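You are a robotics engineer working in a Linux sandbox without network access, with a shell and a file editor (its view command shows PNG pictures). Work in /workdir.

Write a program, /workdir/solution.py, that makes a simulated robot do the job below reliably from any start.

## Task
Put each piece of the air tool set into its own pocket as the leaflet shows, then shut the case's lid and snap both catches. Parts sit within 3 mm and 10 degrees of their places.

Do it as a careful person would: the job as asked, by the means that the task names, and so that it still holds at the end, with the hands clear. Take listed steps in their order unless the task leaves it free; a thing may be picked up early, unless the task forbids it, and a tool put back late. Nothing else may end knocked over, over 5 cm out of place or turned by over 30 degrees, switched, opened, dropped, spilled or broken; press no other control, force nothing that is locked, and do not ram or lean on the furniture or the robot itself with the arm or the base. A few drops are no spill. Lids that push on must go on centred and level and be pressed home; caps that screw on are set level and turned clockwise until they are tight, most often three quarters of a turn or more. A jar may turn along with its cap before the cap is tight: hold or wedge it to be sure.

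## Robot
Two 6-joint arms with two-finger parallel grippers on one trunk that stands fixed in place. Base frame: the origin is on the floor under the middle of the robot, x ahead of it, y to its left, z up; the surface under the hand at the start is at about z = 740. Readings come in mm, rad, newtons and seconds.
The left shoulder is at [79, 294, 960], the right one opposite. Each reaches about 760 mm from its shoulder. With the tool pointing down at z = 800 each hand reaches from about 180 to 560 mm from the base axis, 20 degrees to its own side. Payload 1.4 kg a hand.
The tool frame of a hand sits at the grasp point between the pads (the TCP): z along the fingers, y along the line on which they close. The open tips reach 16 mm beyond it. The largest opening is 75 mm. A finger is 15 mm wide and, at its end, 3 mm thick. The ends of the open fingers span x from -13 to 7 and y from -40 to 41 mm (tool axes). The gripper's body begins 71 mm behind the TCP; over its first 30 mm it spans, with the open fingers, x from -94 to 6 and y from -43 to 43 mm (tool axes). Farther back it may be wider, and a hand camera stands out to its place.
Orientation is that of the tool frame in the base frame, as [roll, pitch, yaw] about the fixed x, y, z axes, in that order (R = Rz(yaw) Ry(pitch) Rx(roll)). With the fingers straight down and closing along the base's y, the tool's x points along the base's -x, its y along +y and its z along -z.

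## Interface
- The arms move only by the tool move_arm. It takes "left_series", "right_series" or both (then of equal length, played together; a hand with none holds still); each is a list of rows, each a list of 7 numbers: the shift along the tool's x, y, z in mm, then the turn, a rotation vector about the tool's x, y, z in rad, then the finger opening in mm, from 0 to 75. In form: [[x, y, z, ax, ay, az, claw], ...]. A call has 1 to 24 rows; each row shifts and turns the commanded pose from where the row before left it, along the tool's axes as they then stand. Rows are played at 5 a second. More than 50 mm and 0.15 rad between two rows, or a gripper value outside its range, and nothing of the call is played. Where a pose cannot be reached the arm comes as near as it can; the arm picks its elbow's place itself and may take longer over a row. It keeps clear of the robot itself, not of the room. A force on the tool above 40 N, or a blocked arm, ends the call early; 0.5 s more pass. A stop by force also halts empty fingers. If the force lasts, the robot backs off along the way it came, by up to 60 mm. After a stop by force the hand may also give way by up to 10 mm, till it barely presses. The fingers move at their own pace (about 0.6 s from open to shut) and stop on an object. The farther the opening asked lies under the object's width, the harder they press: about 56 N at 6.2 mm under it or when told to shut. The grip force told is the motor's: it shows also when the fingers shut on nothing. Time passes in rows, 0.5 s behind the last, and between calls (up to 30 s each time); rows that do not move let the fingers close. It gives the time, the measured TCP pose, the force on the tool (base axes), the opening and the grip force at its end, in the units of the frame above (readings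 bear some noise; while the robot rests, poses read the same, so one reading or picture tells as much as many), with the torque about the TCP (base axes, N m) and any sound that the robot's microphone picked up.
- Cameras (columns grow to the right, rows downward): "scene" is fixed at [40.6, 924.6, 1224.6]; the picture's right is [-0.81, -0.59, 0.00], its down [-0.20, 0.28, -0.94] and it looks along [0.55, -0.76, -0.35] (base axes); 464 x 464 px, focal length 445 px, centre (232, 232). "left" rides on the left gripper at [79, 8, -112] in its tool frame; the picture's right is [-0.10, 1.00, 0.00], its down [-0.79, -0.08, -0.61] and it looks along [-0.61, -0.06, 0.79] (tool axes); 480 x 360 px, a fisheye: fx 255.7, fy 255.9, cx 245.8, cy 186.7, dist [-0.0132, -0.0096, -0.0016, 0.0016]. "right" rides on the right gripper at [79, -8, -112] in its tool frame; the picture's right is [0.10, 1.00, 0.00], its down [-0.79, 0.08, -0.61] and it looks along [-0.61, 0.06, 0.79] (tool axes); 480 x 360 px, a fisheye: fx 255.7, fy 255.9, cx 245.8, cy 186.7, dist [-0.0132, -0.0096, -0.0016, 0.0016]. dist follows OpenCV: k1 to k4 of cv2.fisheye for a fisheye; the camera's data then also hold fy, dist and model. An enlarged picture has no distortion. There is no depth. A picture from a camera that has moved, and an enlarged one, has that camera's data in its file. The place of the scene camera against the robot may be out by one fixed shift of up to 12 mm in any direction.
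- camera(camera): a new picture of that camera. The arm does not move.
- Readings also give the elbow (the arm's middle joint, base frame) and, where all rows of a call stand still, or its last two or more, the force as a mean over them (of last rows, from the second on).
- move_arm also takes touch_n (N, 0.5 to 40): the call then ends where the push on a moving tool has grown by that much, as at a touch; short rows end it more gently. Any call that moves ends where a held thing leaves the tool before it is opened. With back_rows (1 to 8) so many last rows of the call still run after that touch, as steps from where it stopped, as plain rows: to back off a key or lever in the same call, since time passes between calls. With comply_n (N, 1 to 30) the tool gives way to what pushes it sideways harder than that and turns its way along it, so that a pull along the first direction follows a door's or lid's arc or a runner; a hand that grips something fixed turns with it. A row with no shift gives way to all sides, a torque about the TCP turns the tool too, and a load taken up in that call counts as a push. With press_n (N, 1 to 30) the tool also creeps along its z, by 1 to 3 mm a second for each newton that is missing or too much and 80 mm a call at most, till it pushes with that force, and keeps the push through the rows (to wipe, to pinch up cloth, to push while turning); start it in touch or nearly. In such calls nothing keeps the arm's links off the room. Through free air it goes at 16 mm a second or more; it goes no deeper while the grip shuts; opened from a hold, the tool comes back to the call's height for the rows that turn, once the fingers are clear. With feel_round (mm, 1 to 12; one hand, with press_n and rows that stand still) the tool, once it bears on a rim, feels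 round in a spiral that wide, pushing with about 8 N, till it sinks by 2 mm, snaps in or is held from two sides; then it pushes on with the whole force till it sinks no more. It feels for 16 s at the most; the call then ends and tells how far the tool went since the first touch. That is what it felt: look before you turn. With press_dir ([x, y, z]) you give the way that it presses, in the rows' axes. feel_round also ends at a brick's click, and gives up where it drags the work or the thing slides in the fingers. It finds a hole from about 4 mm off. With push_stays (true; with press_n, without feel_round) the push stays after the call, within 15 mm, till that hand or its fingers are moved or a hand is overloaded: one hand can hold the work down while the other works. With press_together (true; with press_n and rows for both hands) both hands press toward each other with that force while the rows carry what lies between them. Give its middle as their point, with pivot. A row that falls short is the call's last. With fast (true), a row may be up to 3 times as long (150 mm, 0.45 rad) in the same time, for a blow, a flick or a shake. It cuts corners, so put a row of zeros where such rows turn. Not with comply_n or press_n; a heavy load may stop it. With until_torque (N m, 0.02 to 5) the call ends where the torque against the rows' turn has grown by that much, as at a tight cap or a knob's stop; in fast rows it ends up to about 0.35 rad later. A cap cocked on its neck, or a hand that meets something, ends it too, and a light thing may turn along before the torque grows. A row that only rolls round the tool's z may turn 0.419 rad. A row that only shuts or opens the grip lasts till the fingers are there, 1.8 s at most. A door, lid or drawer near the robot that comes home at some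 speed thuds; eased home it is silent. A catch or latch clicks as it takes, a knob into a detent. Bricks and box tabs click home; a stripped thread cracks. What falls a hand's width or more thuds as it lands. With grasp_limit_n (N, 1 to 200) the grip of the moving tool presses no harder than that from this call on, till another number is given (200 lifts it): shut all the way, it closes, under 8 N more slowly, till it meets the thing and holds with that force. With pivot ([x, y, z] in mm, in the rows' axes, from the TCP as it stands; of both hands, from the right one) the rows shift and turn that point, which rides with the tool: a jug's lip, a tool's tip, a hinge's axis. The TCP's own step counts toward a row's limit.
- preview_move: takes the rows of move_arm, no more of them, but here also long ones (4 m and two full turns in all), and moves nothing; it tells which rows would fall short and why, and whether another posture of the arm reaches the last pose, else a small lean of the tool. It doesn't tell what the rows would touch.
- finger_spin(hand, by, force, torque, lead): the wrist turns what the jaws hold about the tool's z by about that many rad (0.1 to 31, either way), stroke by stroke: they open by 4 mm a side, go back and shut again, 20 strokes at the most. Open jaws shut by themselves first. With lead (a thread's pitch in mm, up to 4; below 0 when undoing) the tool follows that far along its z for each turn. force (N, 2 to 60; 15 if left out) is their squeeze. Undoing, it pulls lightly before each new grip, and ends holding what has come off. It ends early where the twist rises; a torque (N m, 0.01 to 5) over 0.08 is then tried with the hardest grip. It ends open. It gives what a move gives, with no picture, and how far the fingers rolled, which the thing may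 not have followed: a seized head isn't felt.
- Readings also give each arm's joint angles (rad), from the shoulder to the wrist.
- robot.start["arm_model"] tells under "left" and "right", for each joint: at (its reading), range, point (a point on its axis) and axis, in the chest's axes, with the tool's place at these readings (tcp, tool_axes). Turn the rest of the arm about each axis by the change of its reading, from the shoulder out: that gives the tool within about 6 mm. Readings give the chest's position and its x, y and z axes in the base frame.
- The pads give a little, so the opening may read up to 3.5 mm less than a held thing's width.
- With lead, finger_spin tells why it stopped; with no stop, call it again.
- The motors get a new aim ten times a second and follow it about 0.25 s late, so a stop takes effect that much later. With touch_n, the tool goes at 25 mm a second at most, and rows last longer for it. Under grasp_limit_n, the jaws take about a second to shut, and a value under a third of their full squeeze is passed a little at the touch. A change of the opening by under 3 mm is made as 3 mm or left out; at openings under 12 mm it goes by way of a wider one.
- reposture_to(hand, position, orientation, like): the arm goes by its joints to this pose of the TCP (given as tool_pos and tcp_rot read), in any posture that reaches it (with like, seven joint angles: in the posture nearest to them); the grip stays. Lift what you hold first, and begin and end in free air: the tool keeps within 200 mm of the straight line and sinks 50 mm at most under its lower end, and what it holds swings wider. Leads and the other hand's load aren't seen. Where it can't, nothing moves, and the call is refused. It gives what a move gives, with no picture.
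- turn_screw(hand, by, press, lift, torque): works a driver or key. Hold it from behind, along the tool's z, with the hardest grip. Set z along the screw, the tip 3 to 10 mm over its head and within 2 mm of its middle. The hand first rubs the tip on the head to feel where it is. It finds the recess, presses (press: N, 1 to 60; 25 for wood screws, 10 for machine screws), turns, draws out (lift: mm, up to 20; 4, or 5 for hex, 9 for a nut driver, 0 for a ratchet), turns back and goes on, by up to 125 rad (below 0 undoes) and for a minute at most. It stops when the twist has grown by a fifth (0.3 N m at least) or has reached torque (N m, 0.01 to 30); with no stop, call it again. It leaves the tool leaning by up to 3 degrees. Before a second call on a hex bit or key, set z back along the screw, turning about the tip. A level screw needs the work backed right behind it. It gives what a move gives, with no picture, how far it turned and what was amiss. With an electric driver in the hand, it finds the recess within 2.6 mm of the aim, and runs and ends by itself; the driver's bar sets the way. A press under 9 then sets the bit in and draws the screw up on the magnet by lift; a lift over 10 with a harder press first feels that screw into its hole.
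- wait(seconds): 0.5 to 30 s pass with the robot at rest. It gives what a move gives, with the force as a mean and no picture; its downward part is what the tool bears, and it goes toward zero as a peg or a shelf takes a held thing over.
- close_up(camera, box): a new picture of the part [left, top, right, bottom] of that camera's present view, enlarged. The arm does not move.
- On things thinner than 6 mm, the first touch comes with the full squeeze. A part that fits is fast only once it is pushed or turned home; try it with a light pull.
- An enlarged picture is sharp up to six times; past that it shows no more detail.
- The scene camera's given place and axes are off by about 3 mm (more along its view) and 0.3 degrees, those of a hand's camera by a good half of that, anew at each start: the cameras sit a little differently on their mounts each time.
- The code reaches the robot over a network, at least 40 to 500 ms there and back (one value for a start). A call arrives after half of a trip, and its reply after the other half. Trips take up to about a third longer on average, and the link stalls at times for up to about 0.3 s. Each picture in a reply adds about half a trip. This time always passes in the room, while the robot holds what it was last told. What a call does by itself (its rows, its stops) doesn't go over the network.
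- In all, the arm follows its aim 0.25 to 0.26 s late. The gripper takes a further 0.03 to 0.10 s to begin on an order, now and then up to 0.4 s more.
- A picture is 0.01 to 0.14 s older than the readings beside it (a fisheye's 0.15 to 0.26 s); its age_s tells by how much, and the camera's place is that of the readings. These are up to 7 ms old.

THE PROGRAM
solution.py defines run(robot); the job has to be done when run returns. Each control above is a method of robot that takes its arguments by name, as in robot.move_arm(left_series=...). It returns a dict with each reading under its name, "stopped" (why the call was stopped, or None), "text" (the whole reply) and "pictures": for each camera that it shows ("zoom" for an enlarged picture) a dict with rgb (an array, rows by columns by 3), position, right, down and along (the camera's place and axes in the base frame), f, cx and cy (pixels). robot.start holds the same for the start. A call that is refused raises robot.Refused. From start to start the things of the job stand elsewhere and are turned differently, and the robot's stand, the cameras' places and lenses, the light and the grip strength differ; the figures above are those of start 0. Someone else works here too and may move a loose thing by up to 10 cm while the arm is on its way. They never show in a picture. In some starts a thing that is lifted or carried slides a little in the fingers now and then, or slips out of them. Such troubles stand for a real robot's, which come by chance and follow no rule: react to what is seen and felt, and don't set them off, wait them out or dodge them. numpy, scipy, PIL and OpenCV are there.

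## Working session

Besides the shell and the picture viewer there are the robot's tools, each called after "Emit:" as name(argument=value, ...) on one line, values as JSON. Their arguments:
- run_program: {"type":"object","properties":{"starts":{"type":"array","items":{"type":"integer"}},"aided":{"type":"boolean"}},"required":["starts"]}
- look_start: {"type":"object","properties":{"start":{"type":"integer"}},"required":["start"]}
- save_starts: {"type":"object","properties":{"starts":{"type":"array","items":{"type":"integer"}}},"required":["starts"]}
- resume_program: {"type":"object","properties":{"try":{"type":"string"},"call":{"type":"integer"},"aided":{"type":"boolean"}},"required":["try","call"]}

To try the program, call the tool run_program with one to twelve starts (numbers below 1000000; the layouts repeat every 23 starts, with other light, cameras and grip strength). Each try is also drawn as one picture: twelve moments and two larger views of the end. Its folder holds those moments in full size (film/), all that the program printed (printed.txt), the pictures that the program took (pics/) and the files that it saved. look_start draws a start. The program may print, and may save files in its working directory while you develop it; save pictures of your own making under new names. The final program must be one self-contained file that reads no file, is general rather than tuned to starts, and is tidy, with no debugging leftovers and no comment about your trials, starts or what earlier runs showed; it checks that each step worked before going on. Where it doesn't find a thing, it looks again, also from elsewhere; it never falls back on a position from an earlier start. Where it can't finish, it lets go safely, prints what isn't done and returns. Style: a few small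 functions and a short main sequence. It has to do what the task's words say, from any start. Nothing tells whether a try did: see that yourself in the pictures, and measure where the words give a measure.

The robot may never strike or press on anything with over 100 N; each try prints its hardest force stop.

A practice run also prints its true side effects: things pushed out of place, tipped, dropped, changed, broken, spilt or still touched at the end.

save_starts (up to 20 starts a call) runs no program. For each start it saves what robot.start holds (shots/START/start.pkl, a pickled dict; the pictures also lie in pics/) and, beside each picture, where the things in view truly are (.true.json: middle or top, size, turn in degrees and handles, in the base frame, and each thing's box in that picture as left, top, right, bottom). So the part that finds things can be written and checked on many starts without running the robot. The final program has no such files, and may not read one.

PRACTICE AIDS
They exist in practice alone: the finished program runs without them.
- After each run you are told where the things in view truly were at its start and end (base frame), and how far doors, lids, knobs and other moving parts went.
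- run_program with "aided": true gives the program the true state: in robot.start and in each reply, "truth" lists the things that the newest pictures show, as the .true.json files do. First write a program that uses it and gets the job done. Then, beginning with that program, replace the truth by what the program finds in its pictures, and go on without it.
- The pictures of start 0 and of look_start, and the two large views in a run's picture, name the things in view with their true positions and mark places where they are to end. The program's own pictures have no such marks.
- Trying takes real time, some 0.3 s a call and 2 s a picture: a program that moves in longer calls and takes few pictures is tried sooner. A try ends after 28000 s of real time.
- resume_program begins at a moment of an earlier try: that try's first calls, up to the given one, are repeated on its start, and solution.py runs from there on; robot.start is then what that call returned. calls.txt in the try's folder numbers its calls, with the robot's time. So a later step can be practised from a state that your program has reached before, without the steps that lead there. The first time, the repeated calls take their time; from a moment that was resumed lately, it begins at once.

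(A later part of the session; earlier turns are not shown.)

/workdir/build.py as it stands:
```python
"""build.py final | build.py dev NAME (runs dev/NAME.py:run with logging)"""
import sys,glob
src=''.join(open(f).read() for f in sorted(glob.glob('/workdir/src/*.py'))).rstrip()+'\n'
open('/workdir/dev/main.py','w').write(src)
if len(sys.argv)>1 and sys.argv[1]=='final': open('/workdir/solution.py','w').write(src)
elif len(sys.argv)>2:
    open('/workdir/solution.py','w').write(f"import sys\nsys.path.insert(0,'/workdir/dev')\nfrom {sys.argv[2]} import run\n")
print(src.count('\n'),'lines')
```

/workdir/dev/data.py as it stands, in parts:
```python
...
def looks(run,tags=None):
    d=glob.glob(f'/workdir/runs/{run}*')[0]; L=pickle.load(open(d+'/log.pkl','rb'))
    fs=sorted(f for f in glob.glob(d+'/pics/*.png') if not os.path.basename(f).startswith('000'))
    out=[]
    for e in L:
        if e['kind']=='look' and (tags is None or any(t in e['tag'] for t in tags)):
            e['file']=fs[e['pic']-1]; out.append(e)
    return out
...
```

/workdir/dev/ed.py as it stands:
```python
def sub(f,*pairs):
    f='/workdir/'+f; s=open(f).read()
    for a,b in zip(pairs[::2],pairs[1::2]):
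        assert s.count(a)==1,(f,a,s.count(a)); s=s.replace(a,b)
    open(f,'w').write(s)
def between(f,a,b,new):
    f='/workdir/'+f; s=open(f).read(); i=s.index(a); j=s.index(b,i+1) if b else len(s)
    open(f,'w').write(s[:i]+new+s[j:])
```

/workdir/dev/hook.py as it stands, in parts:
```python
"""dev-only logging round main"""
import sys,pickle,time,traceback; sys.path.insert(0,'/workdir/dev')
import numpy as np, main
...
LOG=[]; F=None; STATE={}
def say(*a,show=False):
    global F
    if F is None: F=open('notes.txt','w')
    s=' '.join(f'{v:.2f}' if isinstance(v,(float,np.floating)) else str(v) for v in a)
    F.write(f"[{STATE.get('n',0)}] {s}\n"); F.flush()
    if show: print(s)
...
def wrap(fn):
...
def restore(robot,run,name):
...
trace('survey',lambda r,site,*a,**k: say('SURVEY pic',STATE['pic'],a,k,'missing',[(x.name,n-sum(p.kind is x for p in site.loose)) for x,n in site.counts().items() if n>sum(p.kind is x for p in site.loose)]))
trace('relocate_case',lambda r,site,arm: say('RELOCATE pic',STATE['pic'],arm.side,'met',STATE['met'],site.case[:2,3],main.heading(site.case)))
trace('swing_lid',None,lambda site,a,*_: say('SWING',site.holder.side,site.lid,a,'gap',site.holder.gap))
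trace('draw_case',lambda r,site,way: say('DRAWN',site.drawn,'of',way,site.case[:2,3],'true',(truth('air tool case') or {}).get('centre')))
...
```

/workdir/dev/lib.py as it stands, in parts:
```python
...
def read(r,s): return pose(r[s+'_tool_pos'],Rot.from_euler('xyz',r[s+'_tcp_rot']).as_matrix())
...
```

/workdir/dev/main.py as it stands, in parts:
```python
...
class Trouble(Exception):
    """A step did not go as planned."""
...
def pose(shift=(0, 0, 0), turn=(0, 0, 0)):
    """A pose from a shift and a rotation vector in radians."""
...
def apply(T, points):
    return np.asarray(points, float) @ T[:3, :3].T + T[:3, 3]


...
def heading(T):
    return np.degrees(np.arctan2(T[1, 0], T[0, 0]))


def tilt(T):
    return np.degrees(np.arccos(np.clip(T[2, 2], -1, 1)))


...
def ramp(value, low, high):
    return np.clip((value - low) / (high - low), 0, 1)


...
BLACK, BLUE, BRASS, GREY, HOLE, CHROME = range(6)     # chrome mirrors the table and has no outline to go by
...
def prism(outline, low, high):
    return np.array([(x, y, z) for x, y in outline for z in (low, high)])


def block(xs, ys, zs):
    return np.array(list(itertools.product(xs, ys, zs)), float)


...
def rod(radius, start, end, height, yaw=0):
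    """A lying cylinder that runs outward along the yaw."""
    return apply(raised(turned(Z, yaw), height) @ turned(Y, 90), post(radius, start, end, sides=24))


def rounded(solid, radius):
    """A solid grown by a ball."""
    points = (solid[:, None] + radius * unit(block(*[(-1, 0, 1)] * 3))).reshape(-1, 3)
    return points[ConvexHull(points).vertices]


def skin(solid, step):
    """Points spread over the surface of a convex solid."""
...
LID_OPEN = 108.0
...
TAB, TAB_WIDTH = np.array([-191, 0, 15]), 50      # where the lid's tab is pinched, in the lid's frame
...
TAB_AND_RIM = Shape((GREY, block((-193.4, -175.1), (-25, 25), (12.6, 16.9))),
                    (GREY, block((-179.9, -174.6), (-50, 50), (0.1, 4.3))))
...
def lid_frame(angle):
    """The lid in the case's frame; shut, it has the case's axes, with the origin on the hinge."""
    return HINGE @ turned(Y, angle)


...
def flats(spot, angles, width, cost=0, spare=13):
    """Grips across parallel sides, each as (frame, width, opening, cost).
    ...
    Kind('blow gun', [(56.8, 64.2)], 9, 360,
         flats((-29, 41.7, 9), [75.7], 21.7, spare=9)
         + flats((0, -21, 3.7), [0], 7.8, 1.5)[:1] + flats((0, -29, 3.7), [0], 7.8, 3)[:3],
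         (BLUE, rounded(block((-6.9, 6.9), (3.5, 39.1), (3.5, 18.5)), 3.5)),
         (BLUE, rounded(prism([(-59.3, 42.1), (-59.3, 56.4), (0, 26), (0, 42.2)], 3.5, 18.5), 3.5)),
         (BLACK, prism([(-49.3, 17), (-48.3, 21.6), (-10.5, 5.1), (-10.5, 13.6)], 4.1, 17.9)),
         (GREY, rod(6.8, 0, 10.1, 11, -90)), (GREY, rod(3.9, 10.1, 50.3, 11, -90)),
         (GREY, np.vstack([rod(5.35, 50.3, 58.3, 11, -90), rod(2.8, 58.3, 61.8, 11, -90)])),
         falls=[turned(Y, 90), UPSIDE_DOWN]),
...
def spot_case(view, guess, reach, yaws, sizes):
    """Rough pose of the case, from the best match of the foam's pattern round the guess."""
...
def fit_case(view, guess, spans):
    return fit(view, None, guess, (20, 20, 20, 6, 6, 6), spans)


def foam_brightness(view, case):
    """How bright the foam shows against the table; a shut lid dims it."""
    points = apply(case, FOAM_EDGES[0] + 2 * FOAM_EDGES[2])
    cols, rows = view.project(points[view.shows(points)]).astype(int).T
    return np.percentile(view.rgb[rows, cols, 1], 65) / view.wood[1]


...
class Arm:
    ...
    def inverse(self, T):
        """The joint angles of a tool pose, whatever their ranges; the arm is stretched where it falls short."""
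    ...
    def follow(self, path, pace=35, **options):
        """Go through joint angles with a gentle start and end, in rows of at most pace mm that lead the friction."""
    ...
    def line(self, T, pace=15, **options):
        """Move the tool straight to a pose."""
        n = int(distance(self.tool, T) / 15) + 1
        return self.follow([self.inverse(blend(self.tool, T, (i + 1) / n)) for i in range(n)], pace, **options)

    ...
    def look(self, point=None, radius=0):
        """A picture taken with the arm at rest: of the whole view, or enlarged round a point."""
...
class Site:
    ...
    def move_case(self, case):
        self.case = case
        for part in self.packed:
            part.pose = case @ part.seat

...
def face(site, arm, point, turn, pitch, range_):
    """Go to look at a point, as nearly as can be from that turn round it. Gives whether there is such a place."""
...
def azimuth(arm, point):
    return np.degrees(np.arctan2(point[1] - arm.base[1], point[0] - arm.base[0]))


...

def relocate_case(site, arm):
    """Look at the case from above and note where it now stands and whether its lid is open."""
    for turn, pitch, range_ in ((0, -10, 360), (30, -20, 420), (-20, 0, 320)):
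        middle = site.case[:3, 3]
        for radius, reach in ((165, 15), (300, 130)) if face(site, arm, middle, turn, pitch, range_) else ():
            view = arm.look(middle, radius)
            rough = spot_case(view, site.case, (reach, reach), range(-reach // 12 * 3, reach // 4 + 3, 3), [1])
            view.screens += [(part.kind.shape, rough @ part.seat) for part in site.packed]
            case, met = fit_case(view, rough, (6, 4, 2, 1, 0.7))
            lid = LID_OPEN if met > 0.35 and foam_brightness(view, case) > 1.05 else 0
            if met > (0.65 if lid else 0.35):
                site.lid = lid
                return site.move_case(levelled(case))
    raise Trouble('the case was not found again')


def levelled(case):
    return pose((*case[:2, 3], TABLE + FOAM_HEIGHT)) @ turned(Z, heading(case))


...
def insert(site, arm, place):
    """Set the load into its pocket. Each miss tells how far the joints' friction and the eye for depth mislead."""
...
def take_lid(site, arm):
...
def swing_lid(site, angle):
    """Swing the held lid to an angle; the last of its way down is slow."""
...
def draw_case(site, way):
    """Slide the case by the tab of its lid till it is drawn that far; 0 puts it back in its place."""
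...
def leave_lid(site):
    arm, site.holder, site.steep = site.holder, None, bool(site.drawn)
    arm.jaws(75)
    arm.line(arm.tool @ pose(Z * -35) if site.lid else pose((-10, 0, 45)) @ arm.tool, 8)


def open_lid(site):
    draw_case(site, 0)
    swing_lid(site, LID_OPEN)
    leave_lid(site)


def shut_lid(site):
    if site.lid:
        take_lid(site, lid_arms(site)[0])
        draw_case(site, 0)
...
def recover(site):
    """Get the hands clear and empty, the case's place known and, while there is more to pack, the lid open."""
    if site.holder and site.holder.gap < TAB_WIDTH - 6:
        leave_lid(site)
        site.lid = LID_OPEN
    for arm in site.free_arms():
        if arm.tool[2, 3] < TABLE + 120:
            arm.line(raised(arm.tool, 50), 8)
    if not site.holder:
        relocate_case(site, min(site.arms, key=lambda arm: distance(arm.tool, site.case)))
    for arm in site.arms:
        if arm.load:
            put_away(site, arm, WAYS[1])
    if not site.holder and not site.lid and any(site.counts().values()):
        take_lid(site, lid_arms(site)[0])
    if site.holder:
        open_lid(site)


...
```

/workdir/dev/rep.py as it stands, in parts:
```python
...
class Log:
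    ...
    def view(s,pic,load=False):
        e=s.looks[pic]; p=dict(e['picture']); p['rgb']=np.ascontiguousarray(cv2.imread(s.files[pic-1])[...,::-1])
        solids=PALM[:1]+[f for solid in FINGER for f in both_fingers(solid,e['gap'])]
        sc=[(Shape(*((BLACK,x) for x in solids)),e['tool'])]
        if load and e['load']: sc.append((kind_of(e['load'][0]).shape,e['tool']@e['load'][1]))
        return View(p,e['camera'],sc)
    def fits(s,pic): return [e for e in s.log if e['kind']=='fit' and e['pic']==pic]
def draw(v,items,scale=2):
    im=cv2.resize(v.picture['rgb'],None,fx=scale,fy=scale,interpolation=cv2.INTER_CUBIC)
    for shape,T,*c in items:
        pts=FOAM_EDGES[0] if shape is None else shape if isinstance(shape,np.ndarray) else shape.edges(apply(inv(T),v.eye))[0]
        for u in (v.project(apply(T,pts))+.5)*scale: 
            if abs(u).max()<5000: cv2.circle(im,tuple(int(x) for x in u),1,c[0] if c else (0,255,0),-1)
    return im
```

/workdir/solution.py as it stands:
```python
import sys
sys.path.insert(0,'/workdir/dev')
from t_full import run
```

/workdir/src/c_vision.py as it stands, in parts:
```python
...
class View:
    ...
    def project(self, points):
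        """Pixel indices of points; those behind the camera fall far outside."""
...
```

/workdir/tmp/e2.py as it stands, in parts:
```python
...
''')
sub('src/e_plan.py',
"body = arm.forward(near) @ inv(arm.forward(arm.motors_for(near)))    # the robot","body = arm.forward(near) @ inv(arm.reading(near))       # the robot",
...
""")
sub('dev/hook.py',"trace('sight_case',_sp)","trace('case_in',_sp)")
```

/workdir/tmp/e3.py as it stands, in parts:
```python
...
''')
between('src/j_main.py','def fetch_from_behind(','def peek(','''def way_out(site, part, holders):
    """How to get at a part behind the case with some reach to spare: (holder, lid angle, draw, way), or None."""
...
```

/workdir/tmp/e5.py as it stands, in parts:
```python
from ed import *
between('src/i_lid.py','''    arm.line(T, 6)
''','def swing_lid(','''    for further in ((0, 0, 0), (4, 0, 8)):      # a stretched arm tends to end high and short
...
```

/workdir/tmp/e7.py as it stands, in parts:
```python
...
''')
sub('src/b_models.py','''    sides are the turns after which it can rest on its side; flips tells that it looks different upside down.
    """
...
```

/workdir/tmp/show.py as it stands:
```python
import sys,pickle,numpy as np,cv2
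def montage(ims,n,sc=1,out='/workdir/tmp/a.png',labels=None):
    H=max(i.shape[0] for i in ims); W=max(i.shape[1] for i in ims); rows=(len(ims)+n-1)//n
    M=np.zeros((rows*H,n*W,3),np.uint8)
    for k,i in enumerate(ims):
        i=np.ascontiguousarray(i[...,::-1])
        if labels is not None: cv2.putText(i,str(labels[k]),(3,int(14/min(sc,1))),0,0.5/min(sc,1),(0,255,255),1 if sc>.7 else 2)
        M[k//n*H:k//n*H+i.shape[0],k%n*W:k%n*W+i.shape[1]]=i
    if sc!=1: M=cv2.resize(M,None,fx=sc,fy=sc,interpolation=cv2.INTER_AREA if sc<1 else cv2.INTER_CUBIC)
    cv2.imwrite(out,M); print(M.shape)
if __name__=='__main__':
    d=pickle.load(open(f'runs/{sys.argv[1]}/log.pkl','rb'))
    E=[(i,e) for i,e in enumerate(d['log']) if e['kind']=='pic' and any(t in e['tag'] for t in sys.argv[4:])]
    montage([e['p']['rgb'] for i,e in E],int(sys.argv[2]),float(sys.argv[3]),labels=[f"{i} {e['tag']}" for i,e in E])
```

```bash
cd /workdir; cp -r src tmp/src_055; cat dev/ed.py; cat > tmp/ed1.py <<'E'
import sys; sys.path.insert(0,'/workdir/dev')
from ed import *
sub('b_models',"""flats((-29, 41.7, 9), [75.7], 21.7, spare=9)""","""flats((-29, 41.6, 9), [76], 21.9, spare=9)""",
"""rounded(block((-6.9, 6.9), (3.5, 39.1), (3.5, 18.5)), 3.5)),
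         (BLUE, rounded(prism([(-59.3, 42.1), (-59.3, 56.4), (0, 26), (0, 42.2)], 3.5, 18.5), 3.5)),
         (BLACK, prism([(-49.3, 17), (-48.3, 21.6), (-10.5, 5.1), (-10.5, 13.6)], 4.1, 17.9)),
         (GREY, rod(6.8, 0, 10.1, 11, -90)), (GREY, rod(3.9, 10.1, 50.3, 11, -90)),
         (GREY, np.vstack([rod(5.35, 50.3, 58.3, 11, -90), rod(2.8, 58.3, 61.8, 11, -90)])),""",
"""rounded(block((-7.5, 7.5), (3.4, 40.6), (3.4, 18.6)), 3.4)),
         (BLUE, rounded(prism([(-59.9, 41.3), (-59.9, 57), (0, 26.6), (0, 42.2)], 3.4, 18.6), 3.4)),
         (BLACK, prism([(-49.6, 17.1), (-48.6, 20.8), (-10.5, 5.5), (-10.5, 13.6)], 4.1, 17.9)),
         (GREY, rod(6.8, 0, 10, 11, -90)), (GREY, rod(3.9, 10, 50.7, 11, -90)),
         (GREY, np.vstack([rod(5.35, 50.7, 58.5, 11, -90), rod(3, 58.5, 62.4, 11, -90)])),""")
sub('i_lid',"""    arm.line(arm.tool @ pose(Z * -35) if site.lid else pose((-10, 0, 45)) @ arm.tool, 8)
""","""    over_rim = [arm.tool @ pose(shift) for shift in ((-9, 0, 0), (-12, 0, -17), (-14, 0, -35))]
    arm.follow(map(arm.inverse, over_rim if site.lid else [pose((-3, 0, up)) @ arm.tool for up in (15, 30, 45)]), 6)
""")
E
./py tmp/ed1.py; python3 build.py dev t_ang; cat > dev/t_ang.py <<'E'
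"""pictures of the lid at several angles"""
from hook import *
from main import *
import main
def both(site):
    for arm in site.arms[::-1]:
        middle=apply(site.case,(0,0,60))
        for pitch,rg in ((-20,330),):
            if face(site,arm,middle,-azimuth(arm,middle)*arm.sign,pitch,rg):
                v=arm.look(); say('ANG pic',v.pic,arm.side,site.lid,[t['now'] for t in STATE['truth'] if 'lid' in t['name']],show=True); LOG.append(dict(kind='case',pic=v.pic,case=site.case))
def go(robot):
    site=restore(robot,'055_start44','69')
    main.relocate_case=lambda *a: None
    both(site)
    for a in (92,75,60,45):
        take_lid(site,site.arms[a>70]); swing_lid(site,a); leave_lid(site); both(site)
run=wrap(go)
E
```

```text
def sub(f,*pairs):
    f='/workdir/'+f; s=open(f).read()
    for a,b in zip(pairs[::2],pairs[1::2]):
        assert s.count(a)==1,(f,a,s.count(a)); s=s.replace(a,b)
    open(f,'w').write(s)
def between(f,a,b,new):
    f='/workdir/'+f; s=open(f).read(); i=s.index(a); j=s.index(b,i+1) if b else len(s)
    open(f,'w').write(s[:i]+new+s[j:])
2069 linesTraceback (most recent call last):
  File "/workdir/tmp/ed1.py", line 3, in <module>
    sub('b_models',"""flats((-29, 41.7, 9), [75.7], 21.7, spare=9)""","""flats((-29, 41.6, 9), [76], 21.9, spare=9)""",
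    ~~~^^^^^^^^^^^^^^^^^^^^^^^^^^^^^^^^^^^^^^^^^^^^^^^^^^^^^^^^^^^^^^^^^^^^^^^^^^^^^^^^^^^^^^^^^^^^^^^^^^^^^^^^^^^^^^^^
    """rounded(block((-6.9, 6.9), (3.5, 39.1), (3.5, 18.5)), 3.5)),
    ^^^^^^^^^^^^^^^^^^^^^^^^^^^^^^^^^^^^^^^^^^^^^^^^^^^^^^^^^^^^^^^
    ...<7 lines>...
             (GREY, rod(6.8, 0, 10, 11, -90)), (GREY, rod(3.9, 10, 50.7, 11, -90)),
             ^^^^^^^^^^^^^^^^^^^^^^^^^^^^^^^^^^^^^^^^^^^^^^^^^^^^^^^^^^^^^^^^^^^^^^
             (GREY, np.vstack([rod(5.35, 50.7, 58.5, 11, -90), rod(3, 58.5, 62.4, 11, -90)])),""")
             ^^^^^^^^^^^^^^^^^^^^^^^^^^^^^^^^^^^^^^^^^^^^^^^^^^^^^^^^^^^^^^^^^^^^^^^^^^^^^^^^^^^^^
  File "/workdir/dev/ed.py", line 2, in sub
    f='/workdir/'+f; s=open(f).read()
                       ~~~~^^^
FileNotFoundError: [Errno 2] No such file or directory: '/workdir/b_models'
```

```bash
cd /workdir; python3 - <<'E'
s=open('tmp/ed1.py').read()
s=s.replace("'b_models'","'src/b_models.py'").replace("'i_lid'","'src/i_lid.py'")
i=s.index('"""    over_rim = [')
s=s[:i]+'''"""    if site.lid > 45:       # the fingers must not catch on the rim
        arm.follow([arm.inverse(arm.tool @ pose(shift)) for shift in ((-9, 0, 0), (-14, 0, -35))], 6)
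    else:
        arm.line(pose((-10, 0, 45)) @ arm.tool, 8)
""")
'''
open('tmp/ed1.py','w').write(s)
E
./py tmp/ed1.py; python3 build.py dev t_ang
```

```text
2072 lines
```

Emit:
resume_program(try="055_start44", call=69, aided=true)

```text
start 44: the program ran to its end; ended at 299 s after 74 calls; force stops 0; side effects: none; picture: runs/056_start44/film.png
truly, at the start (base frame, mm): blow gun middle [627.0, 319.0, 751.0], turned 39.0 degrees; dial gauge middle [564.0, -380.0, 752.0], turned 11.0 degrees; thread tape roll middle [502.0, -550.0, 749.0], turned -69.0 degrees; tire chuck middle [494.0, 192.0, 749.0], turned -128.0 degrees; quick coupler middle [760.0, -381.0, 762.0], turned 101.0 degrees; hex reducer middle [348.0, -230.0, 755.0], turned 43.0 degrees; quick coupler middle [373.0, -449.0, 762.0], turned 120.0 degrees; hex reducer middle [669.0, -199.0, 755.0], turned 35.0 degrees; steel nipple middle [399.0, -339.0, 760.0], turned -82.0 degrees; steel nipple middle [424.0, -413.0, 760.0], turned -174.0 degrees; steel nipple middle [693.0, -323.0, 760.0], turned -83.0 degrees; tee connector middle [405.0, 152.0, 748.0], turned 33.0 degrees; elbow connector middle [421.0, 289.0, 748.0], turned -1.0 degrees; straight connector middle [690.0, 82.0, 748.0], turned 96.0 degrees; left case catch middle [396.0, -15.0, 757.0], turned to 60.0 degrees (shut 0.0, open 60.0); air tool case middle [502.0, -100.0, 752.0], turned -90.0 degrees
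truly, at the end (base frame, mm): blow gun middle [627.0, 319.0, 751.0], turned 39.0 degrees; dial gauge middle [564.0, -380.0, 752.0], turned 11.0 degrees; thread tape roll middle [502.0, -550.0, 749.0], turned -69.0 degrees; tire chuck middle [494.0, 192.0, 749.0], turned -128.0 degrees; quick coupler middle [760.0, -381.0, 762.0], turned 101.0 degrees; hex reducer middle [348.0, -230.0, 755.0], turned 43.0 degrees; quick coupler middle [373.0, -449.0, 762.0], turned 120.0 degrees; hex reducer middle [669.0, -199.0, 755.0], turned 35.0 degrees; steel nipple middle [399.0, -339.0, 760.0], turned -82.0 degrees; steel nipple middle [424.0, -413.0, 760.0], turned -174.0 degrees; steel nipple middle [693.0, -323.0, 760.0], turned -83.0 degrees; tee connector middle [405.0, 152.0, 748.0], turned 33.0 degrees; elbow connector middle [421.0, 289.0, 748.0], turned -1.0 degrees; straight connector middle [690.0, 82.0, 748.0], turned 96.0 degrees; clear case lid middle [502.0, -100.0, 792.0], turned to -0.0 degrees (shut 0.0, open 108.0); right case catch middle [396.0, -185.0, 757.0], turned to 60.0 degrees (shut 0.0, open 60.0)
truly, parts that move: left case catch turns from 0 (shut) to 60 (open) degrees: 60 at the start, 60 to 60 on the way, 60 at the end; right case catch turns from 0 (shut) to 60 (open) degrees: 60 at the start, 60 to 60 on the way, 60 at the end; clear case lid turns from 0 (shut) to 108 (open) degrees: 108 at the start, -0 to 108 on the way, -0 at the end
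ANG pic 1 right 108.00 []
ANG pic 2 left 108.00 []
ANG pic 4 right 92 [92.1]
ANG pic 5 left 92 []
ANG pic 7 right 75 [74.8]
ANG pic 8 left 75 []
ANG pic 10 right 60 [60.0]
ANG pic 11 left 60 [60.0]
ANG pic 13 right 45 [-0.0]
ANG pic 14 left 45 [-0.0]
real 50.00 cpu 8.40 calls 143 pics 14
```

```bash
cd /workdir; export OMP_NUM_THREADS=1 OPENBLAS_NUM_THREADS=1; cat > tmp/t6.py <<'E'
import sys; sys.path.insert(0,'/workdir/dev')
from rep import *
L=Log('056'); ims=[]
for e in L.log:
    if e['kind']=='case':
        v=L.view(e['pic']); pts=np.array([apply(e['case']@lid_frame(a),TAB+(6,0,0)) for a in range(0,109,12)])
        ims.append(cv2.resize(draw(v,[(pts,pose())],2),(600,450)))
montage(ims,3)
E
./py tmp/t6.py
```

```text
(1800, 1800, 3)
```

View /workdir/tmp/a.png

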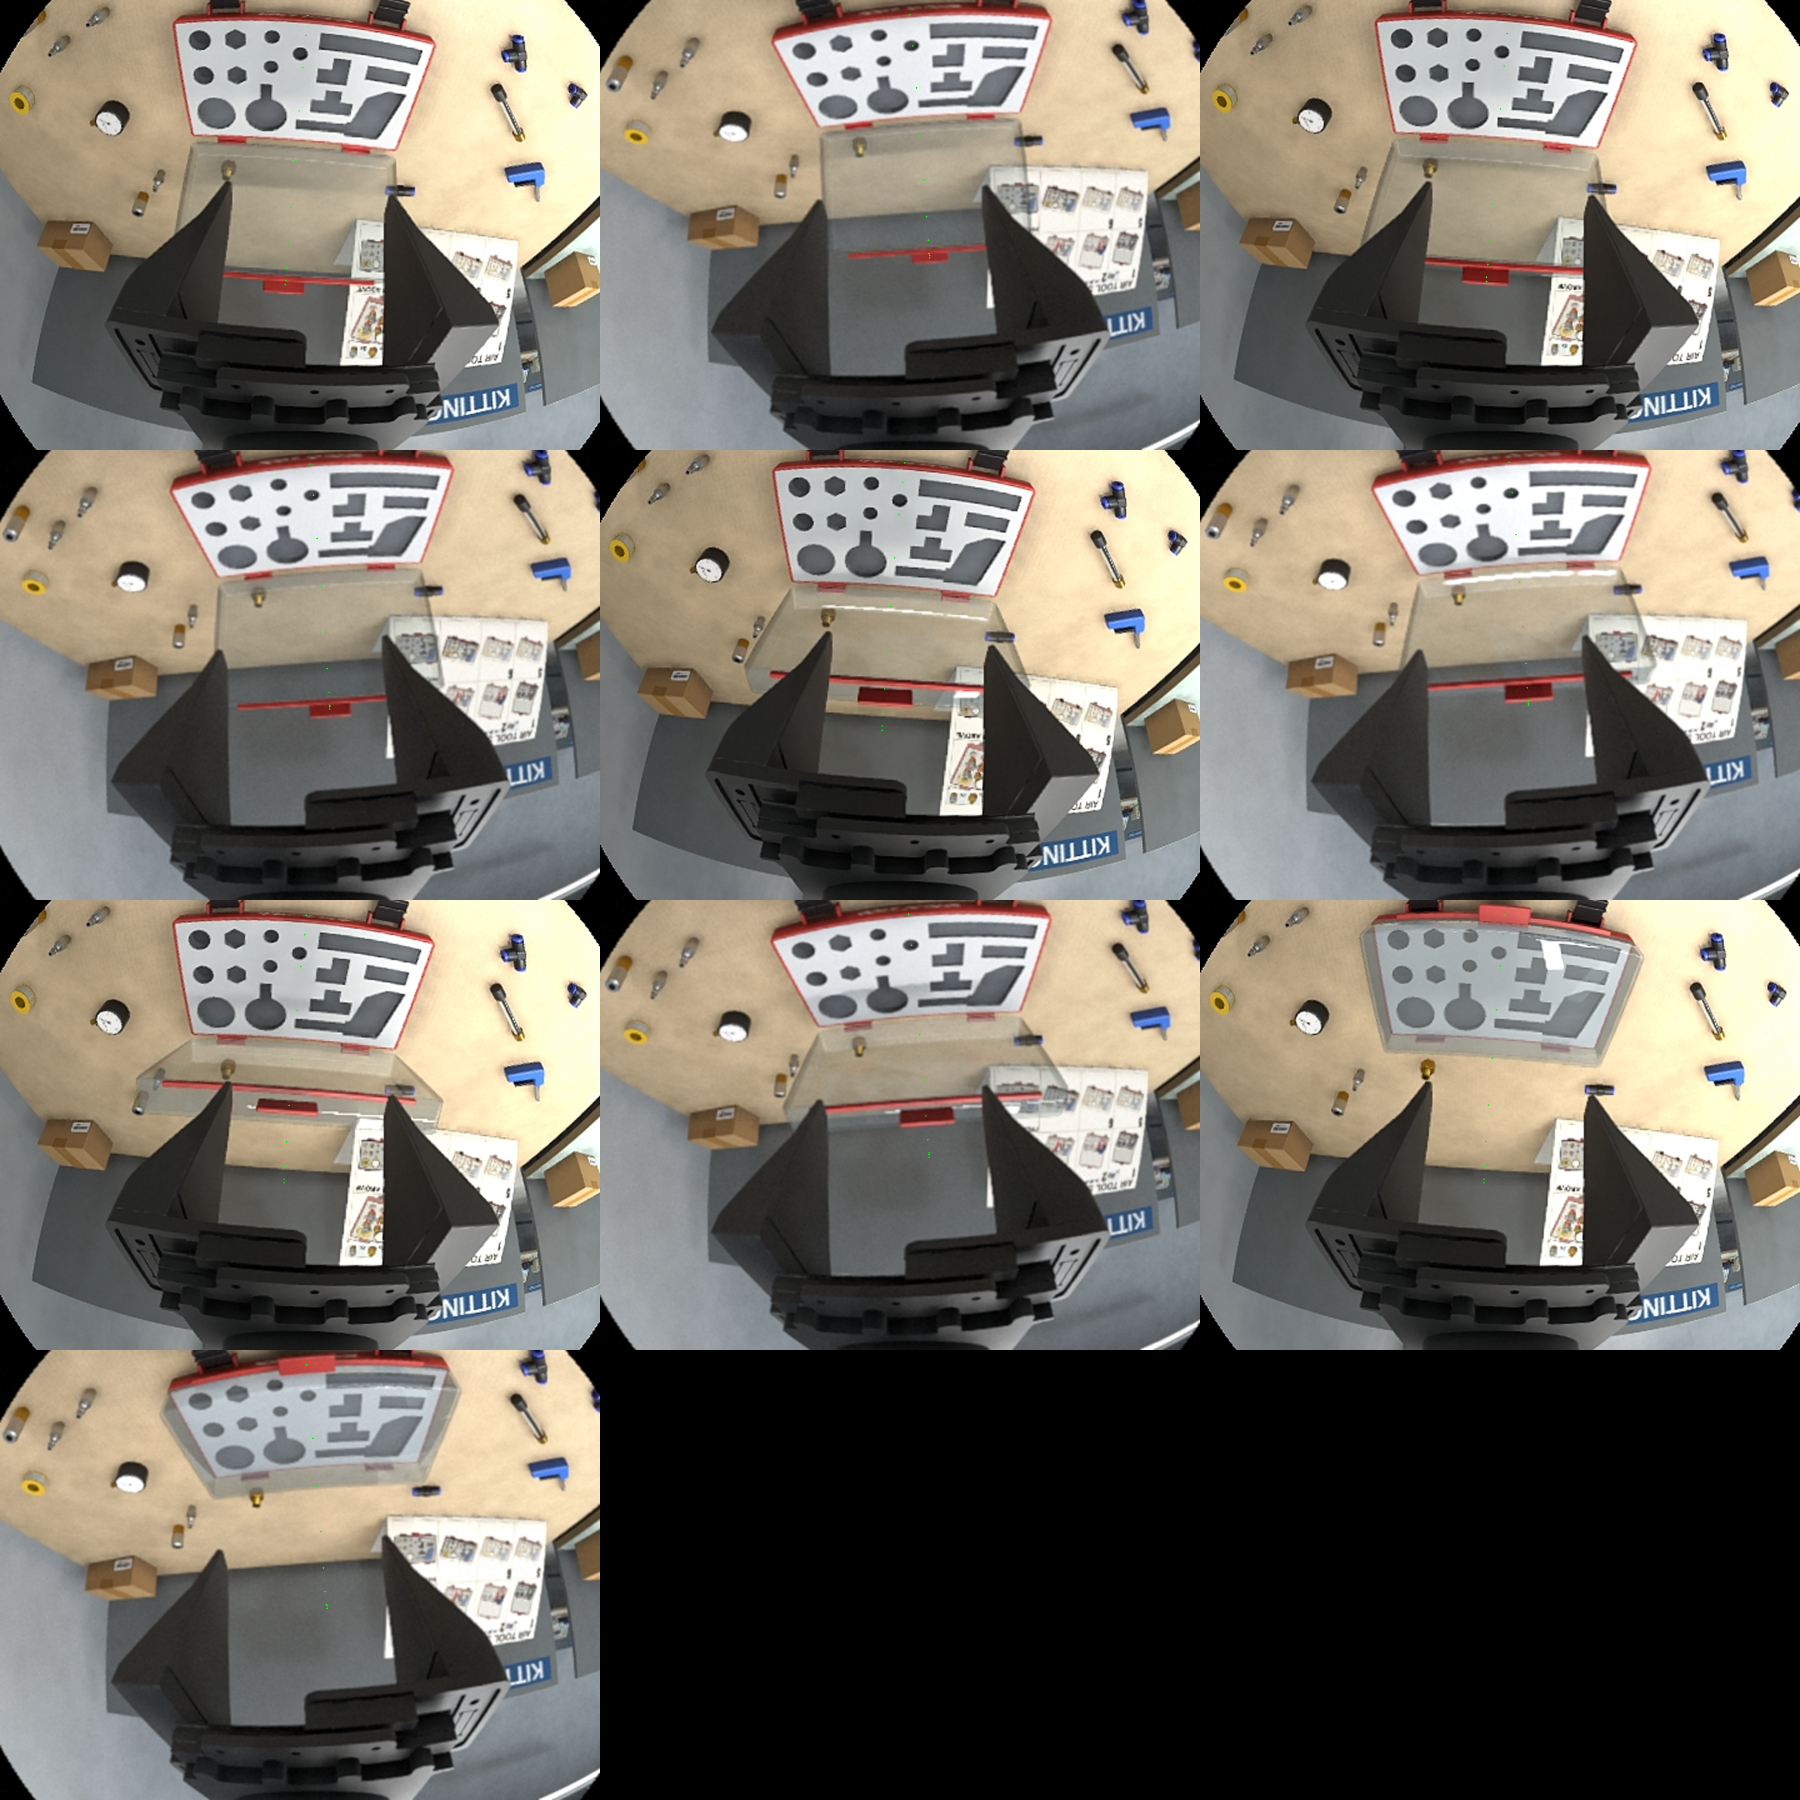

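```bash
cd /workdir; cat > dev/t_ang.py <<'E'
"""pictures of the lid at several angles"""
from hook import *
from main import *
import main
def both(site):
    for arm in site.arms[::-1]:
        middle=apply(site.case,(100,0,150))
        if face(site,arm,middle,-25,-45,280):
            v=arm.look(middle,130); say('ANG pic',v.pic,arm.side,site.lid,[t['now'] for t in STATE['truth'] if 'lid' in t['name']],show=True); LOG.append(dict(kind='case',pic=v.pic,case=site.case,lid=site.lid))
def go(robot):
    site=restore(robot,'055_start44','69')
    main.relocate_case=lambda *a: None
    both(site)
    for a in (100,90,75,57):
        take_lid(site,site.arms[a>80]); swing_lid(site,a); leave_lid(site); both(site)
run=wrap(go)
E
```

```text
(no output)
```

Emit:
resume_program(try="055_start44", call=69, aided=true)

```text
start 44: the program ran to its end; ended at 217 s after 37 calls; force stops 0; side effects: none; picture: runs/057_start44/film.png
truly, at the start (base frame, mm): blow gun middle [627.0, 319.0, 751.0], turned 39.0 degrees; dial gauge middle [564.0, -380.0, 752.0], turned 11.0 degrees; thread tape roll middle [502.0, -550.0, 749.0], turned -69.0 degrees; tire chuck middle [494.0, 192.0, 749.0], turned -128.0 degrees; quick coupler middle [760.0, -381.0, 762.0], turned 101.0 degrees; hex reducer middle [348.0, -230.0, 755.0], turned 43.0 degrees; quick coupler middle [373.0, -449.0, 762.0], turned 120.0 degrees; hex reducer middle [669.0, -199.0, 755.0], turned 35.0 degrees; steel nipple middle [399.0, -339.0, 760.0], turned -82.0 degrees; steel nipple middle [424.0, -413.0, 760.0], turned -174.0 degrees; steel nipple middle [693.0, -323.0, 760.0], turned -83.0 degrees; tee connector middle [405.0, 152.0, 748.0], turned 33.0 degrees; elbow connector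 middle [421.0, 289.0, 748.0], turned -1.0 degrees; straight connector middle [690.0, 82.0, 748.0], turned 96.0 degrees; left case catch middle [396.0, -15.0, 757.0], turned to 60.0 degrees (shut 0.0, open 60.0); air tool case middle [502.0, -100.0, 752.0], turned -90.0 degrees
truly, at the end (base frame, mm): blow gun middle [627.0, 319.0, 751.0], turned 39.0 degrees; dial gauge middle [564.0, -380.0, 752.0], turned 11.0 degrees; thread tape roll middle [502.0, -550.0, 749.0], turned -69.0 degrees; tire chuck middle [494.0, 192.0, 749.0], turned -128.0 degrees; quick coupler middle [760.0, -381.0, 762.0], turned 101.0 degrees; hex reducer middle [669.0, -199.0, 755.0], turned 35.0 degrees; steel nipple middle [693.0, -323.0, 760.0], turned -83.0 degrees; tee connector middle [405.0, 152.0, 748.0], turned 33.0 degrees; elbow connector middle [421.0, 289.0, 748.0], turned -1.0 degrees; straight connector middle [690.0, 82.0, 748.0], turned 96.0 degrees; clear case lid middle [650.0, -100.0, 843.0], turned to 108.0 degrees (shut 0.0, open 108.0); air tool case middle [502.0, -100.0, 752.0], turned -90.0 degrees; left case catch middle [396.0, -15.0, 757.0], turned to 60.0 degrees (shut 0.0, open 60.0)
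truly, parts that move: left case catch turns from 0 (shut) to 60 (open) degrees: 60 at the start, 60 to 60 on the way, 60 at the end; right case catch turns from 0 (shut) to 60 (open) degrees: 60 at the start, 60 to 60 on the way, 60 at the end; clear case lid turns from 0 (shut) to 108 (open) degrees: 108 at the start, 100.2 to 108 on the way, 108 at the end
ANG pic 1 right 108.00 [108.0]
ANG pic 2 left 108.00 [108.0]
ANG pic 5 right 100 [108.0]
ANG pic 6 left 100 [108.0]
main.Trouble: the jaws missed the tab of the lid
real 25.38 cpu 5.18 calls 106 pics 8
```

```bash
cd /workdir; export OMP_NUM_THREADS=1 OPENBLAS_NUM_THREADS=1; cat > tmp/t6.py <<'E'
import sys; sys.path.insert(0,'/workdir/dev')
from rep import *
L=Log('057'); ims=[]
TS=np.vstack([skin(s,6) for s in TAB_AND_RIM.solids[:1]]); TS=block((-190,-185,-180),np.linspace(-23,23,9),[15])
def scan(view,case):
    angles=np.arange(45,LID_OPEN+1)
    red=ramp(np.log((view.rgb[...,0]+8)/(view.rgb[...,1]+8)*view.wood[1]/view.wood[0]),0.2,0.6)
    sc=[map_coordinates(red,view.project(apply(case@lid_frame(a),TS)).T[::-1],order=1).mean() for a in angles]
    return angles,np.array(sc)
for e in L.log:
    if e['kind']=='case':
        v=L.view(e['pic']); pts=np.array([apply(e['case']@lid_frame(a),TAB+(6,0,0)) for a in range(0,109,12)])
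        an,sc=scan(v,e['case']); i=sc.argmax(); print(e['lid'],an[i],(sc[max(i-5,0):i+6]*100).round(),v.wood)
        ims.append(cv2.resize(draw(v,[(pts,pose())],2),(400,400)))
montage(ims,4)
E
./py tmp/t6.py
```

```text
108.0 108.0 [70. 78. 78. 89. 89. 98.] [189.3 177.2 152.4]
108.0 108.0 [ 73.  78.  82.  84.  89. 100.] [170.8 159.1 135.6]
100 108.0 [71. 78. 78. 89. 89. 99.] [177.8 166.5 143. ]
100 108.0 [ 74.  77.  79.  85.  89. 100.] [170.  158.2 134.8]
(400, 1600, 3)
```

View /workdir/tmp/a.png

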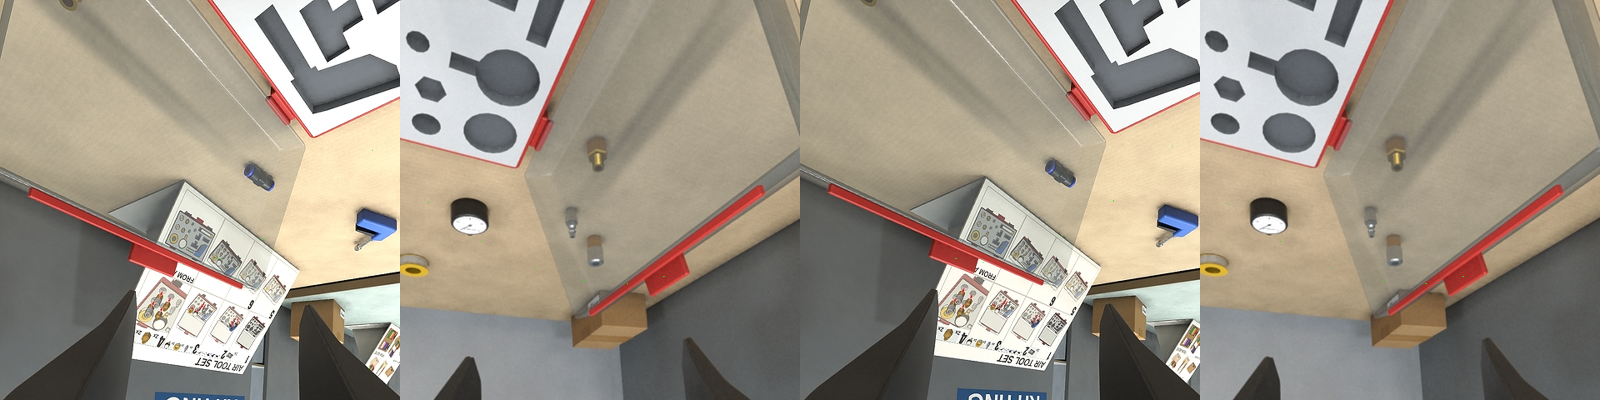

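```bash
cd /workdir; export OMP_NUM_THREADS=1 OPENBLAS_NUM_THREADS=1; cat > tmp/t7.py <<'E'
import sys; sys.path.insert(0,'/workdir/dev')
from rep import *
import glob
R=[]
for d in sorted(glob.glob('/workdir/runs/05[35]_*')):
    L=Log(d.split('/')[-1])
    for pic,e in L.looks.items():
        if e['tag']=='relocate_case':
            f=L.fits(pic)[0]; R.append((f['met'],f['T'][2,3]-764,tilt(f['T'])))
            if abs(R[-1][1])>4 or R[-1][2]>0.9 or f['met']<0.66: print(d[-11:],pic,np.array(R[-1])*(100,1,1))
R=np.array(R); print(len(R),R.mean(0),R.std(0))
E
./py tmp/t7.py
```

```text
053_start84 195 [63.3 -0.8  0.1]
053_start87 293 [12.7  2.9 10.7]
053_start87 294 [ 72.  -19.8   4.1]
053_start90 207 [10.  13.2  3.7]
053_start90 214 [17.9  0.7  0.2]
055_start87 112 [6.2 3.7 5.1]
055_start87 113 [ 99.2 -14.7   2.4]
162 [ 0.9 -0.1  0.4] [0.2 2.3 1. ]
```

```bash
cd /workdir; cat > tmp/ed2.py <<'E'
import sys; sys.path.insert(0,'/workdir/dev')
from ed import *
between('src/e_plan.py','def relocate_case','def levelled','''def lid_angle(site, arm):
    """How far an open lid stands up, from where its red tab shows; its hinge can hold it short of the stop."""
    middle, angles = apply(site.case, (100, 0, 150)), np.arange(LID_OPEN, 45, -1)
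    if not face(site, arm, middle, -25, -45, 280):
        return LID_OPEN
    view, spots = arm.look(middle, 130), (block((-190, -185, -180), ys, [15]) for ys in (range(-22, 23, 4), (-30, 30)))
    red = ramp(np.log((view.rgb[..., 0] + 8) / (view.rgb[..., 1] + 8)), 0.3, 0.7)
    on, beside = (np.array([view.project(apply(site.case @ lid_frame(a), points)) for a in angles]) for points in spots)
    merits = map_coordinates(red, on.T[::-1], order=1).mean(0) - map_coordinates(red, beside.T[::-1], order=1).mean(0)
    angle = angles[merits.argmax()]
    return angle if merits.max() > 0.5 and angle < 100 else LID_OPEN


def relocate_case(site, arm):
    """Look at the case from above and note where it now stands and how far its lid is open."""
    for turn, pitch, range_ in ((0, -10, 360), (30, -20, 420), (-20, 0, 320)):
        middle = site.case[:3, 3]
        for radius, reach in ((165, 15), (300, 130)) if face(site, arm, middle, turn, pitch, range_) else ():
            view = arm.look(middle, radius)
            rough = spot_case(view, site.case, (reach, reach), range(-reach // 12 * 3, reach // 4 + 3, 3), [1])
            view.screens += [(part.kind.shape, rough @ part.seat) for part in site.packed]
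            case, met = fit_case(view, rough, (6, 4, 2, 1, 0.7))
            shut = met > 0.35 and foam_brightness(view, case) < 1.05
            if (shut or met > 0.65) and abs(case[2, 3] - middle[2]) < 7 and tilt(case) < 1.6:
                site.move_case(levelled(case))
                site.lid = 0 if shut else lid_angle(site, arm)
                return
    raise Trouble('the case was not found again')


''')
sub('src/i_lid.py','''def open_lid(site):
    draw_case(site, 0)
    swing_lid(site, LID_OPEN)
    leave_lid(site)
''','''def open_lid(site):
    arm = site.holder
    draw_case(site, 0)
    swing_lid(site, LID_OPEN)
    leave_lid(site)
    relocate_case(site, arm)
    if site.lid < LID_OPEN:
        raise Trouble('the lid did not stay open')
''')
sub('src/j_main.py','''    open_lid(site)
    relocate_case(site, holder)
''','''    open_lid(site)
''','''        leave_lid(site)
        site.lid = LID_OPEN
''','''        leave_lid(site)
''','not site.holder and not site.lid and any','not site.holder and site.lid < LID_OPEN and any')
sub('dev/hook.py',"site.case[:2,3],main.heading(site.case)))\ntrace('swing_lid'","site.case[:2,3],main.heading(site.case),'lid',site.lid,[t['now'] for t in STATE.get('truth') or [] if 'lid' in t['name']]))\ntrace('swing_lid'")
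E
./py tmp/ed2.py; python3 build.py dev t_ang; cat > dev/t_ang.py <<'E'
"""pictures of the lid at several angles"""
from hook import *
from main import *
import main
def go(robot):
    site=restore(robot,'055_start44','69')
    for i,a in enumerate((95,88,78,68,58,54,30,108)):
        take_lid(site,site.arms[i%2]); swing_lid(site,a); leave_lid(site); relocate_case(site,site.arms[i%2])
run=wrap(go)
E
```

```text
2088 lines
```

Emit:
resume_program(try="055_start44", call=69, aided=true)

```text
start 44: the program ran to its end; ended at 333 s after 96 calls; force stops 0; side effects: none; picture: runs/058_start44/film.png
truly, at the start (base frame, mm): blow gun middle [627.0, 319.0, 751.0], turned 39.0 degrees; dial gauge middle [564.0, -380.0, 752.0], turned 11.0 degrees; thread tape roll middle [502.0, -550.0, 749.0], turned -69.0 degrees; tire chuck middle [494.0, 192.0, 749.0], turned -128.0 degrees; quick coupler middle [760.0, -381.0, 762.0], turned 101.0 degrees; hex reducer middle [348.0, -230.0, 755.0], turned 43.0 degrees; quick coupler middle [373.0, -449.0, 762.0], turned 120.0 degrees; hex reducer middle [669.0, -199.0, 755.0], turned 35.0 degrees; steel nipple middle [399.0, -339.0, 760.0], turned -82.0 degrees; steel nipple middle [424.0, -413.0, 760.0], turned -174.0 degrees; steel nipple middle [693.0, -323.0, 760.0], turned -83.0 degrees; tee connector middle [405.0, 152.0, 748.0], turned 33.0 degrees; elbow connector middle [421.0, 289.0, 748.0], turned -1.0 degrees; straight connector middle [690.0, 82.0, 748.0], turned 96.0 degrees; left case catch middle [396.0, -15.0, 757.0], turned to 60.0 degrees (shut 0.0, open 60.0); air tool case middle [502.0, -100.0, 752.0], turned -90.0 degrees
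truly, at the end (base frame, mm): blow gun middle [627.0, 319.0, 751.0], turned 39.0 degrees; dial gauge middle [564.0, -380.0, 752.0], turned 11.0 degrees; thread tape roll middle [502.0, -550.0, 749.0], turned -69.0 degrees; tire chuck middle [494.0, 192.0, 749.0], turned -128.0 degrees; quick coupler middle [760.0, -381.0, 762.0], turned 101.0 degrees; hex reducer middle [348.0, -230.0, 755.0], turned 43.0 degrees; quick coupler middle [373.0, -449.0, 762.0], turned 120.0 degrees; hex reducer middle [669.0, -199.0, 755.0], turned 35.0 degrees; steel nipple middle [399.0, -339.0, 760.0], turned -82.0 degrees; steel nipple middle [424.0, -413.0, 760.0], turned -174.0 degrees; steel nipple middle [693.0, -323.0, 760.0], turned -83.0 degrees; tee connector middle [405.0, 152.0, 748.0], turned 33.0 degrees; elbow connector middle [421.0, 289.0, 748.0], turned -1.0 degrees; straight connector middle [690.0, 82.0, 748.0], turned 96.0 degrees; clear case lid middle [591.0, -100.0, 861.0], turned to 70.1 degrees (shut 0.0, open 108.0); air tool case middle [502.0, -100.0, 752.0], turned -90.0 degrees
truly, parts that move: left case catch turns from 0 (shut) to 60 (open) degrees: 60 at the start, 60 to 60 on the way, 60 at the end; right case catch turns from 0 (shut) to 60 (open) degrees: 60 at the start, 60 to 60 on the way, 60 at the end; clear case lid turns from 0 (shut) to 108 (open) degrees: 108 at the start, 63.1 to 108 on the way, 70.1 at the end
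main.Trouble: the jaws missed the tab of the lid
real 67.18 cpu 11.85 calls 165 pics 25
```

```bash
cd /workdir; cut -c1-150 runs/058*/notes.txt | grep -v "reply: None"; X="reply: None" W=190 ./n 055_start29 | grep -A22 -m1 "PICK steel nipple.*pitch 15"
```

```text
[74] RELOCATE pic 2 left met 1.00 [505.9 -96. ] 0.10 lid 108.00 [108.0]
[76] TAB pic 3 left [-0.1  1.4 -2.7] met 0.92
[80] SWING left 108.00 95 gap 49.80
[87] RELOCATE pic 5 left met 1.00 [505.7 -96.1] 0.25 lid 108.00 [108.0]
[92] RELOCATE pic 7 right met 1.00 [507.  -97.3] 0.26 lid 108.00 [108.0]
[94] TAB pic 8 right [ 0.3 -1.  -3.4] met 0.89
[97] SWING right 108.00 88 gap 49.80
[104] RELOCATE pic 10 right met 1.00 [507. -97.] 0.19 lid 88.00 [87.9]
[109] RELOCATE pic 12 left met 1.00 [506.1 -95.9] 0.19 lid 88.00 [87.9]
[111] TAB pic 13 left [ 4.7  3.4 -1.7] met 0.99
[115] SWING left 88.00 78 gap 50.00
[122] RELOCATE pic 15 left met 1.00 [505.9 -95.6] 0.35 lid 78.00 [77.6]
[127] RELOCATE pic 17 right met 1.00 [507.3 -96.7] 0.40 lid 77.00 [77.6]
[129] TAB pic 18 right [ 3.4 -3.8 -1.8] met 0.92
[134] SWING right 77.00 68 gap 49.80
[141] RELOCATE pic 20 right met 1.00 [507.8 -96.8] 0.28 lid 68.00 [67.8]
[146] RELOCATE pic 22 left met 1.00 [506.3 -95.9] 0.26 lid 108.00 [67.8]
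[148] TAB pic 23 left [-0. -0.  0.] met 0.00
[158] TAB pic 25 left [-0. -0.  0.] met 0.00
[165] Traceback (most recent call last):
  File "/workdir/dev/hook.py", line 47, in run
    try: fn(Spy(robot))
         ~~^^^^^^^^^^^^
  File "/workdir/dev/t_ang.py", line 8, in go
    take_lid(site,site.arms[i%2]); swing_lid(site,a); leave_lid(site); relocate_case(site,site.arms[i%2])
    ~~~~~~~~^^^^^^^^^^^^^^^^^^^^^
  File "/workdir/dev/main.py", line 1792, in take_lid
    raise Trouble('the jaws missed the tab of the lid')
main.Trouble: the jaws missed the tab of the lid

[165] real 67.18 cpu 11.85 calls 165 pics 25
```

```bash
cd /workdir; export OMP_NUM_THREADS=1 OPENBLAS_NUM_THREADS=1; cat > tmp/t6.py <<'E'
import sys; sys.path.insert(0,'/workdir/dev')
from rep import *
L=Log('058'); ims=[]
for pic in (10,12,15,17,20,22):
    v=L.view(pic); case=levelled(L.fits(pic-1)[0]['T']); angles=np.arange(108,45,-1)
    spots=(block((-190, -185, -180), ys, [15]) for ys in (range(-22, 23, 4), (-30, 30)))
    red = ramp(np.log((v.rgb[..., 0] + 8) / (v.rgb[..., 1] + 8)), 0.3, 0.7)
    on, beside = (np.array([v.project(apply(case @ lid_frame(a), points)) for a in angles]) for points in spots)
    a,b=(map_coordinates(red, x.T[::-1], order=1).mean(0) for x in (on,beside)); i=(a-b).argmax()
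    print(pic,angles[i],a[i-4:i+5]*100,b[i-4:i+5]*100)
    pts=np.vstack([block((-190, -185, -180), ys, [15]) for ys in (range(-22, 23, 4), (-30, 30))])
    ims.append(cv2.resize(draw(v,[(pts,case@lid_frame(angles[i]))],2),(560,560)))
montage(ims,3)
E
./py tmp/t6.py; grep -n "PICK steel" runs/055_start29/notes.txt
```

```text
10 88 [ 55.   55.9  63.2  99.2 100.   98.6  91.3  83.1  75. ] [33.3 33.3 33.3 21.9  0.   0.  49.  50.  50. ]
12 88 [ 43.9  50.6  81.7  98.  100.   91.7  68.4  45.5  50.1] [32.2 33.3 45.2 50.   0.  50.  45.5 35.2 50. ]
15 78 [ 0.  18.4 47.3 87.9 94.5 73.  29.9  1.5 45. ] [ 0.  16.5 32.6 46.  26.5 50.  26.2  3.1 48.1]
17 77 [ 26.6  55.6  69.2 100.  100.   90.1  51.4  40.4  50.3] [17.1 33.3 33.3  9.1  0.  50.  33.8 30.7 50. ]
20 68 [ 0.   0.  18.7 54.9 89.5 75.9 35.8  7.6 20. ] [ 0.   0.  12.9 30.9 31.7 26.7 33.3  5.1 20.5]
22 69 [  0.    0.    0.    0.   33.5 100.   30.4   0.    0. ] [ 0.   0.   0.   0.  21.4 92.8 44.3  0.   0. ]
(1120, 1680, 3)
52:[168] PICK steel nipple right [ 449.1 -220.3  760.5] z0 -0.00 yaw 38 pitch -15 tilt 0 w 16.40 t 382.00
72:[202] PICK steel nipple left [246.   96.  760.5] z0 0.00 yaw -82 pitch 0 tilt 0 w 16.40 t 454.10
86:[231] PICK steel nipple right [ 512.8 -125.5  760.5] z0 0.00 yaw -73 pitch 14 tilt 1 w 16.40 t 531.70
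98:[261] PICK steel nipple left [347.1  37.  772.7] z0 33.95 yaw -60 pitch -48 tilt 93 w 16.40 t 630.50
111:[286] PICK steel nipple left [360.3  33.9 772.2] z0 30.70 yaw -86 pitch -33 tilt 86 w 16.40 t 733.30
117:[297] PICK steel nipple left [358.7  40.2 772.2] z0 31.83 yaw -81 pitch -34 tilt 89 w 16.40 t 765.70
```

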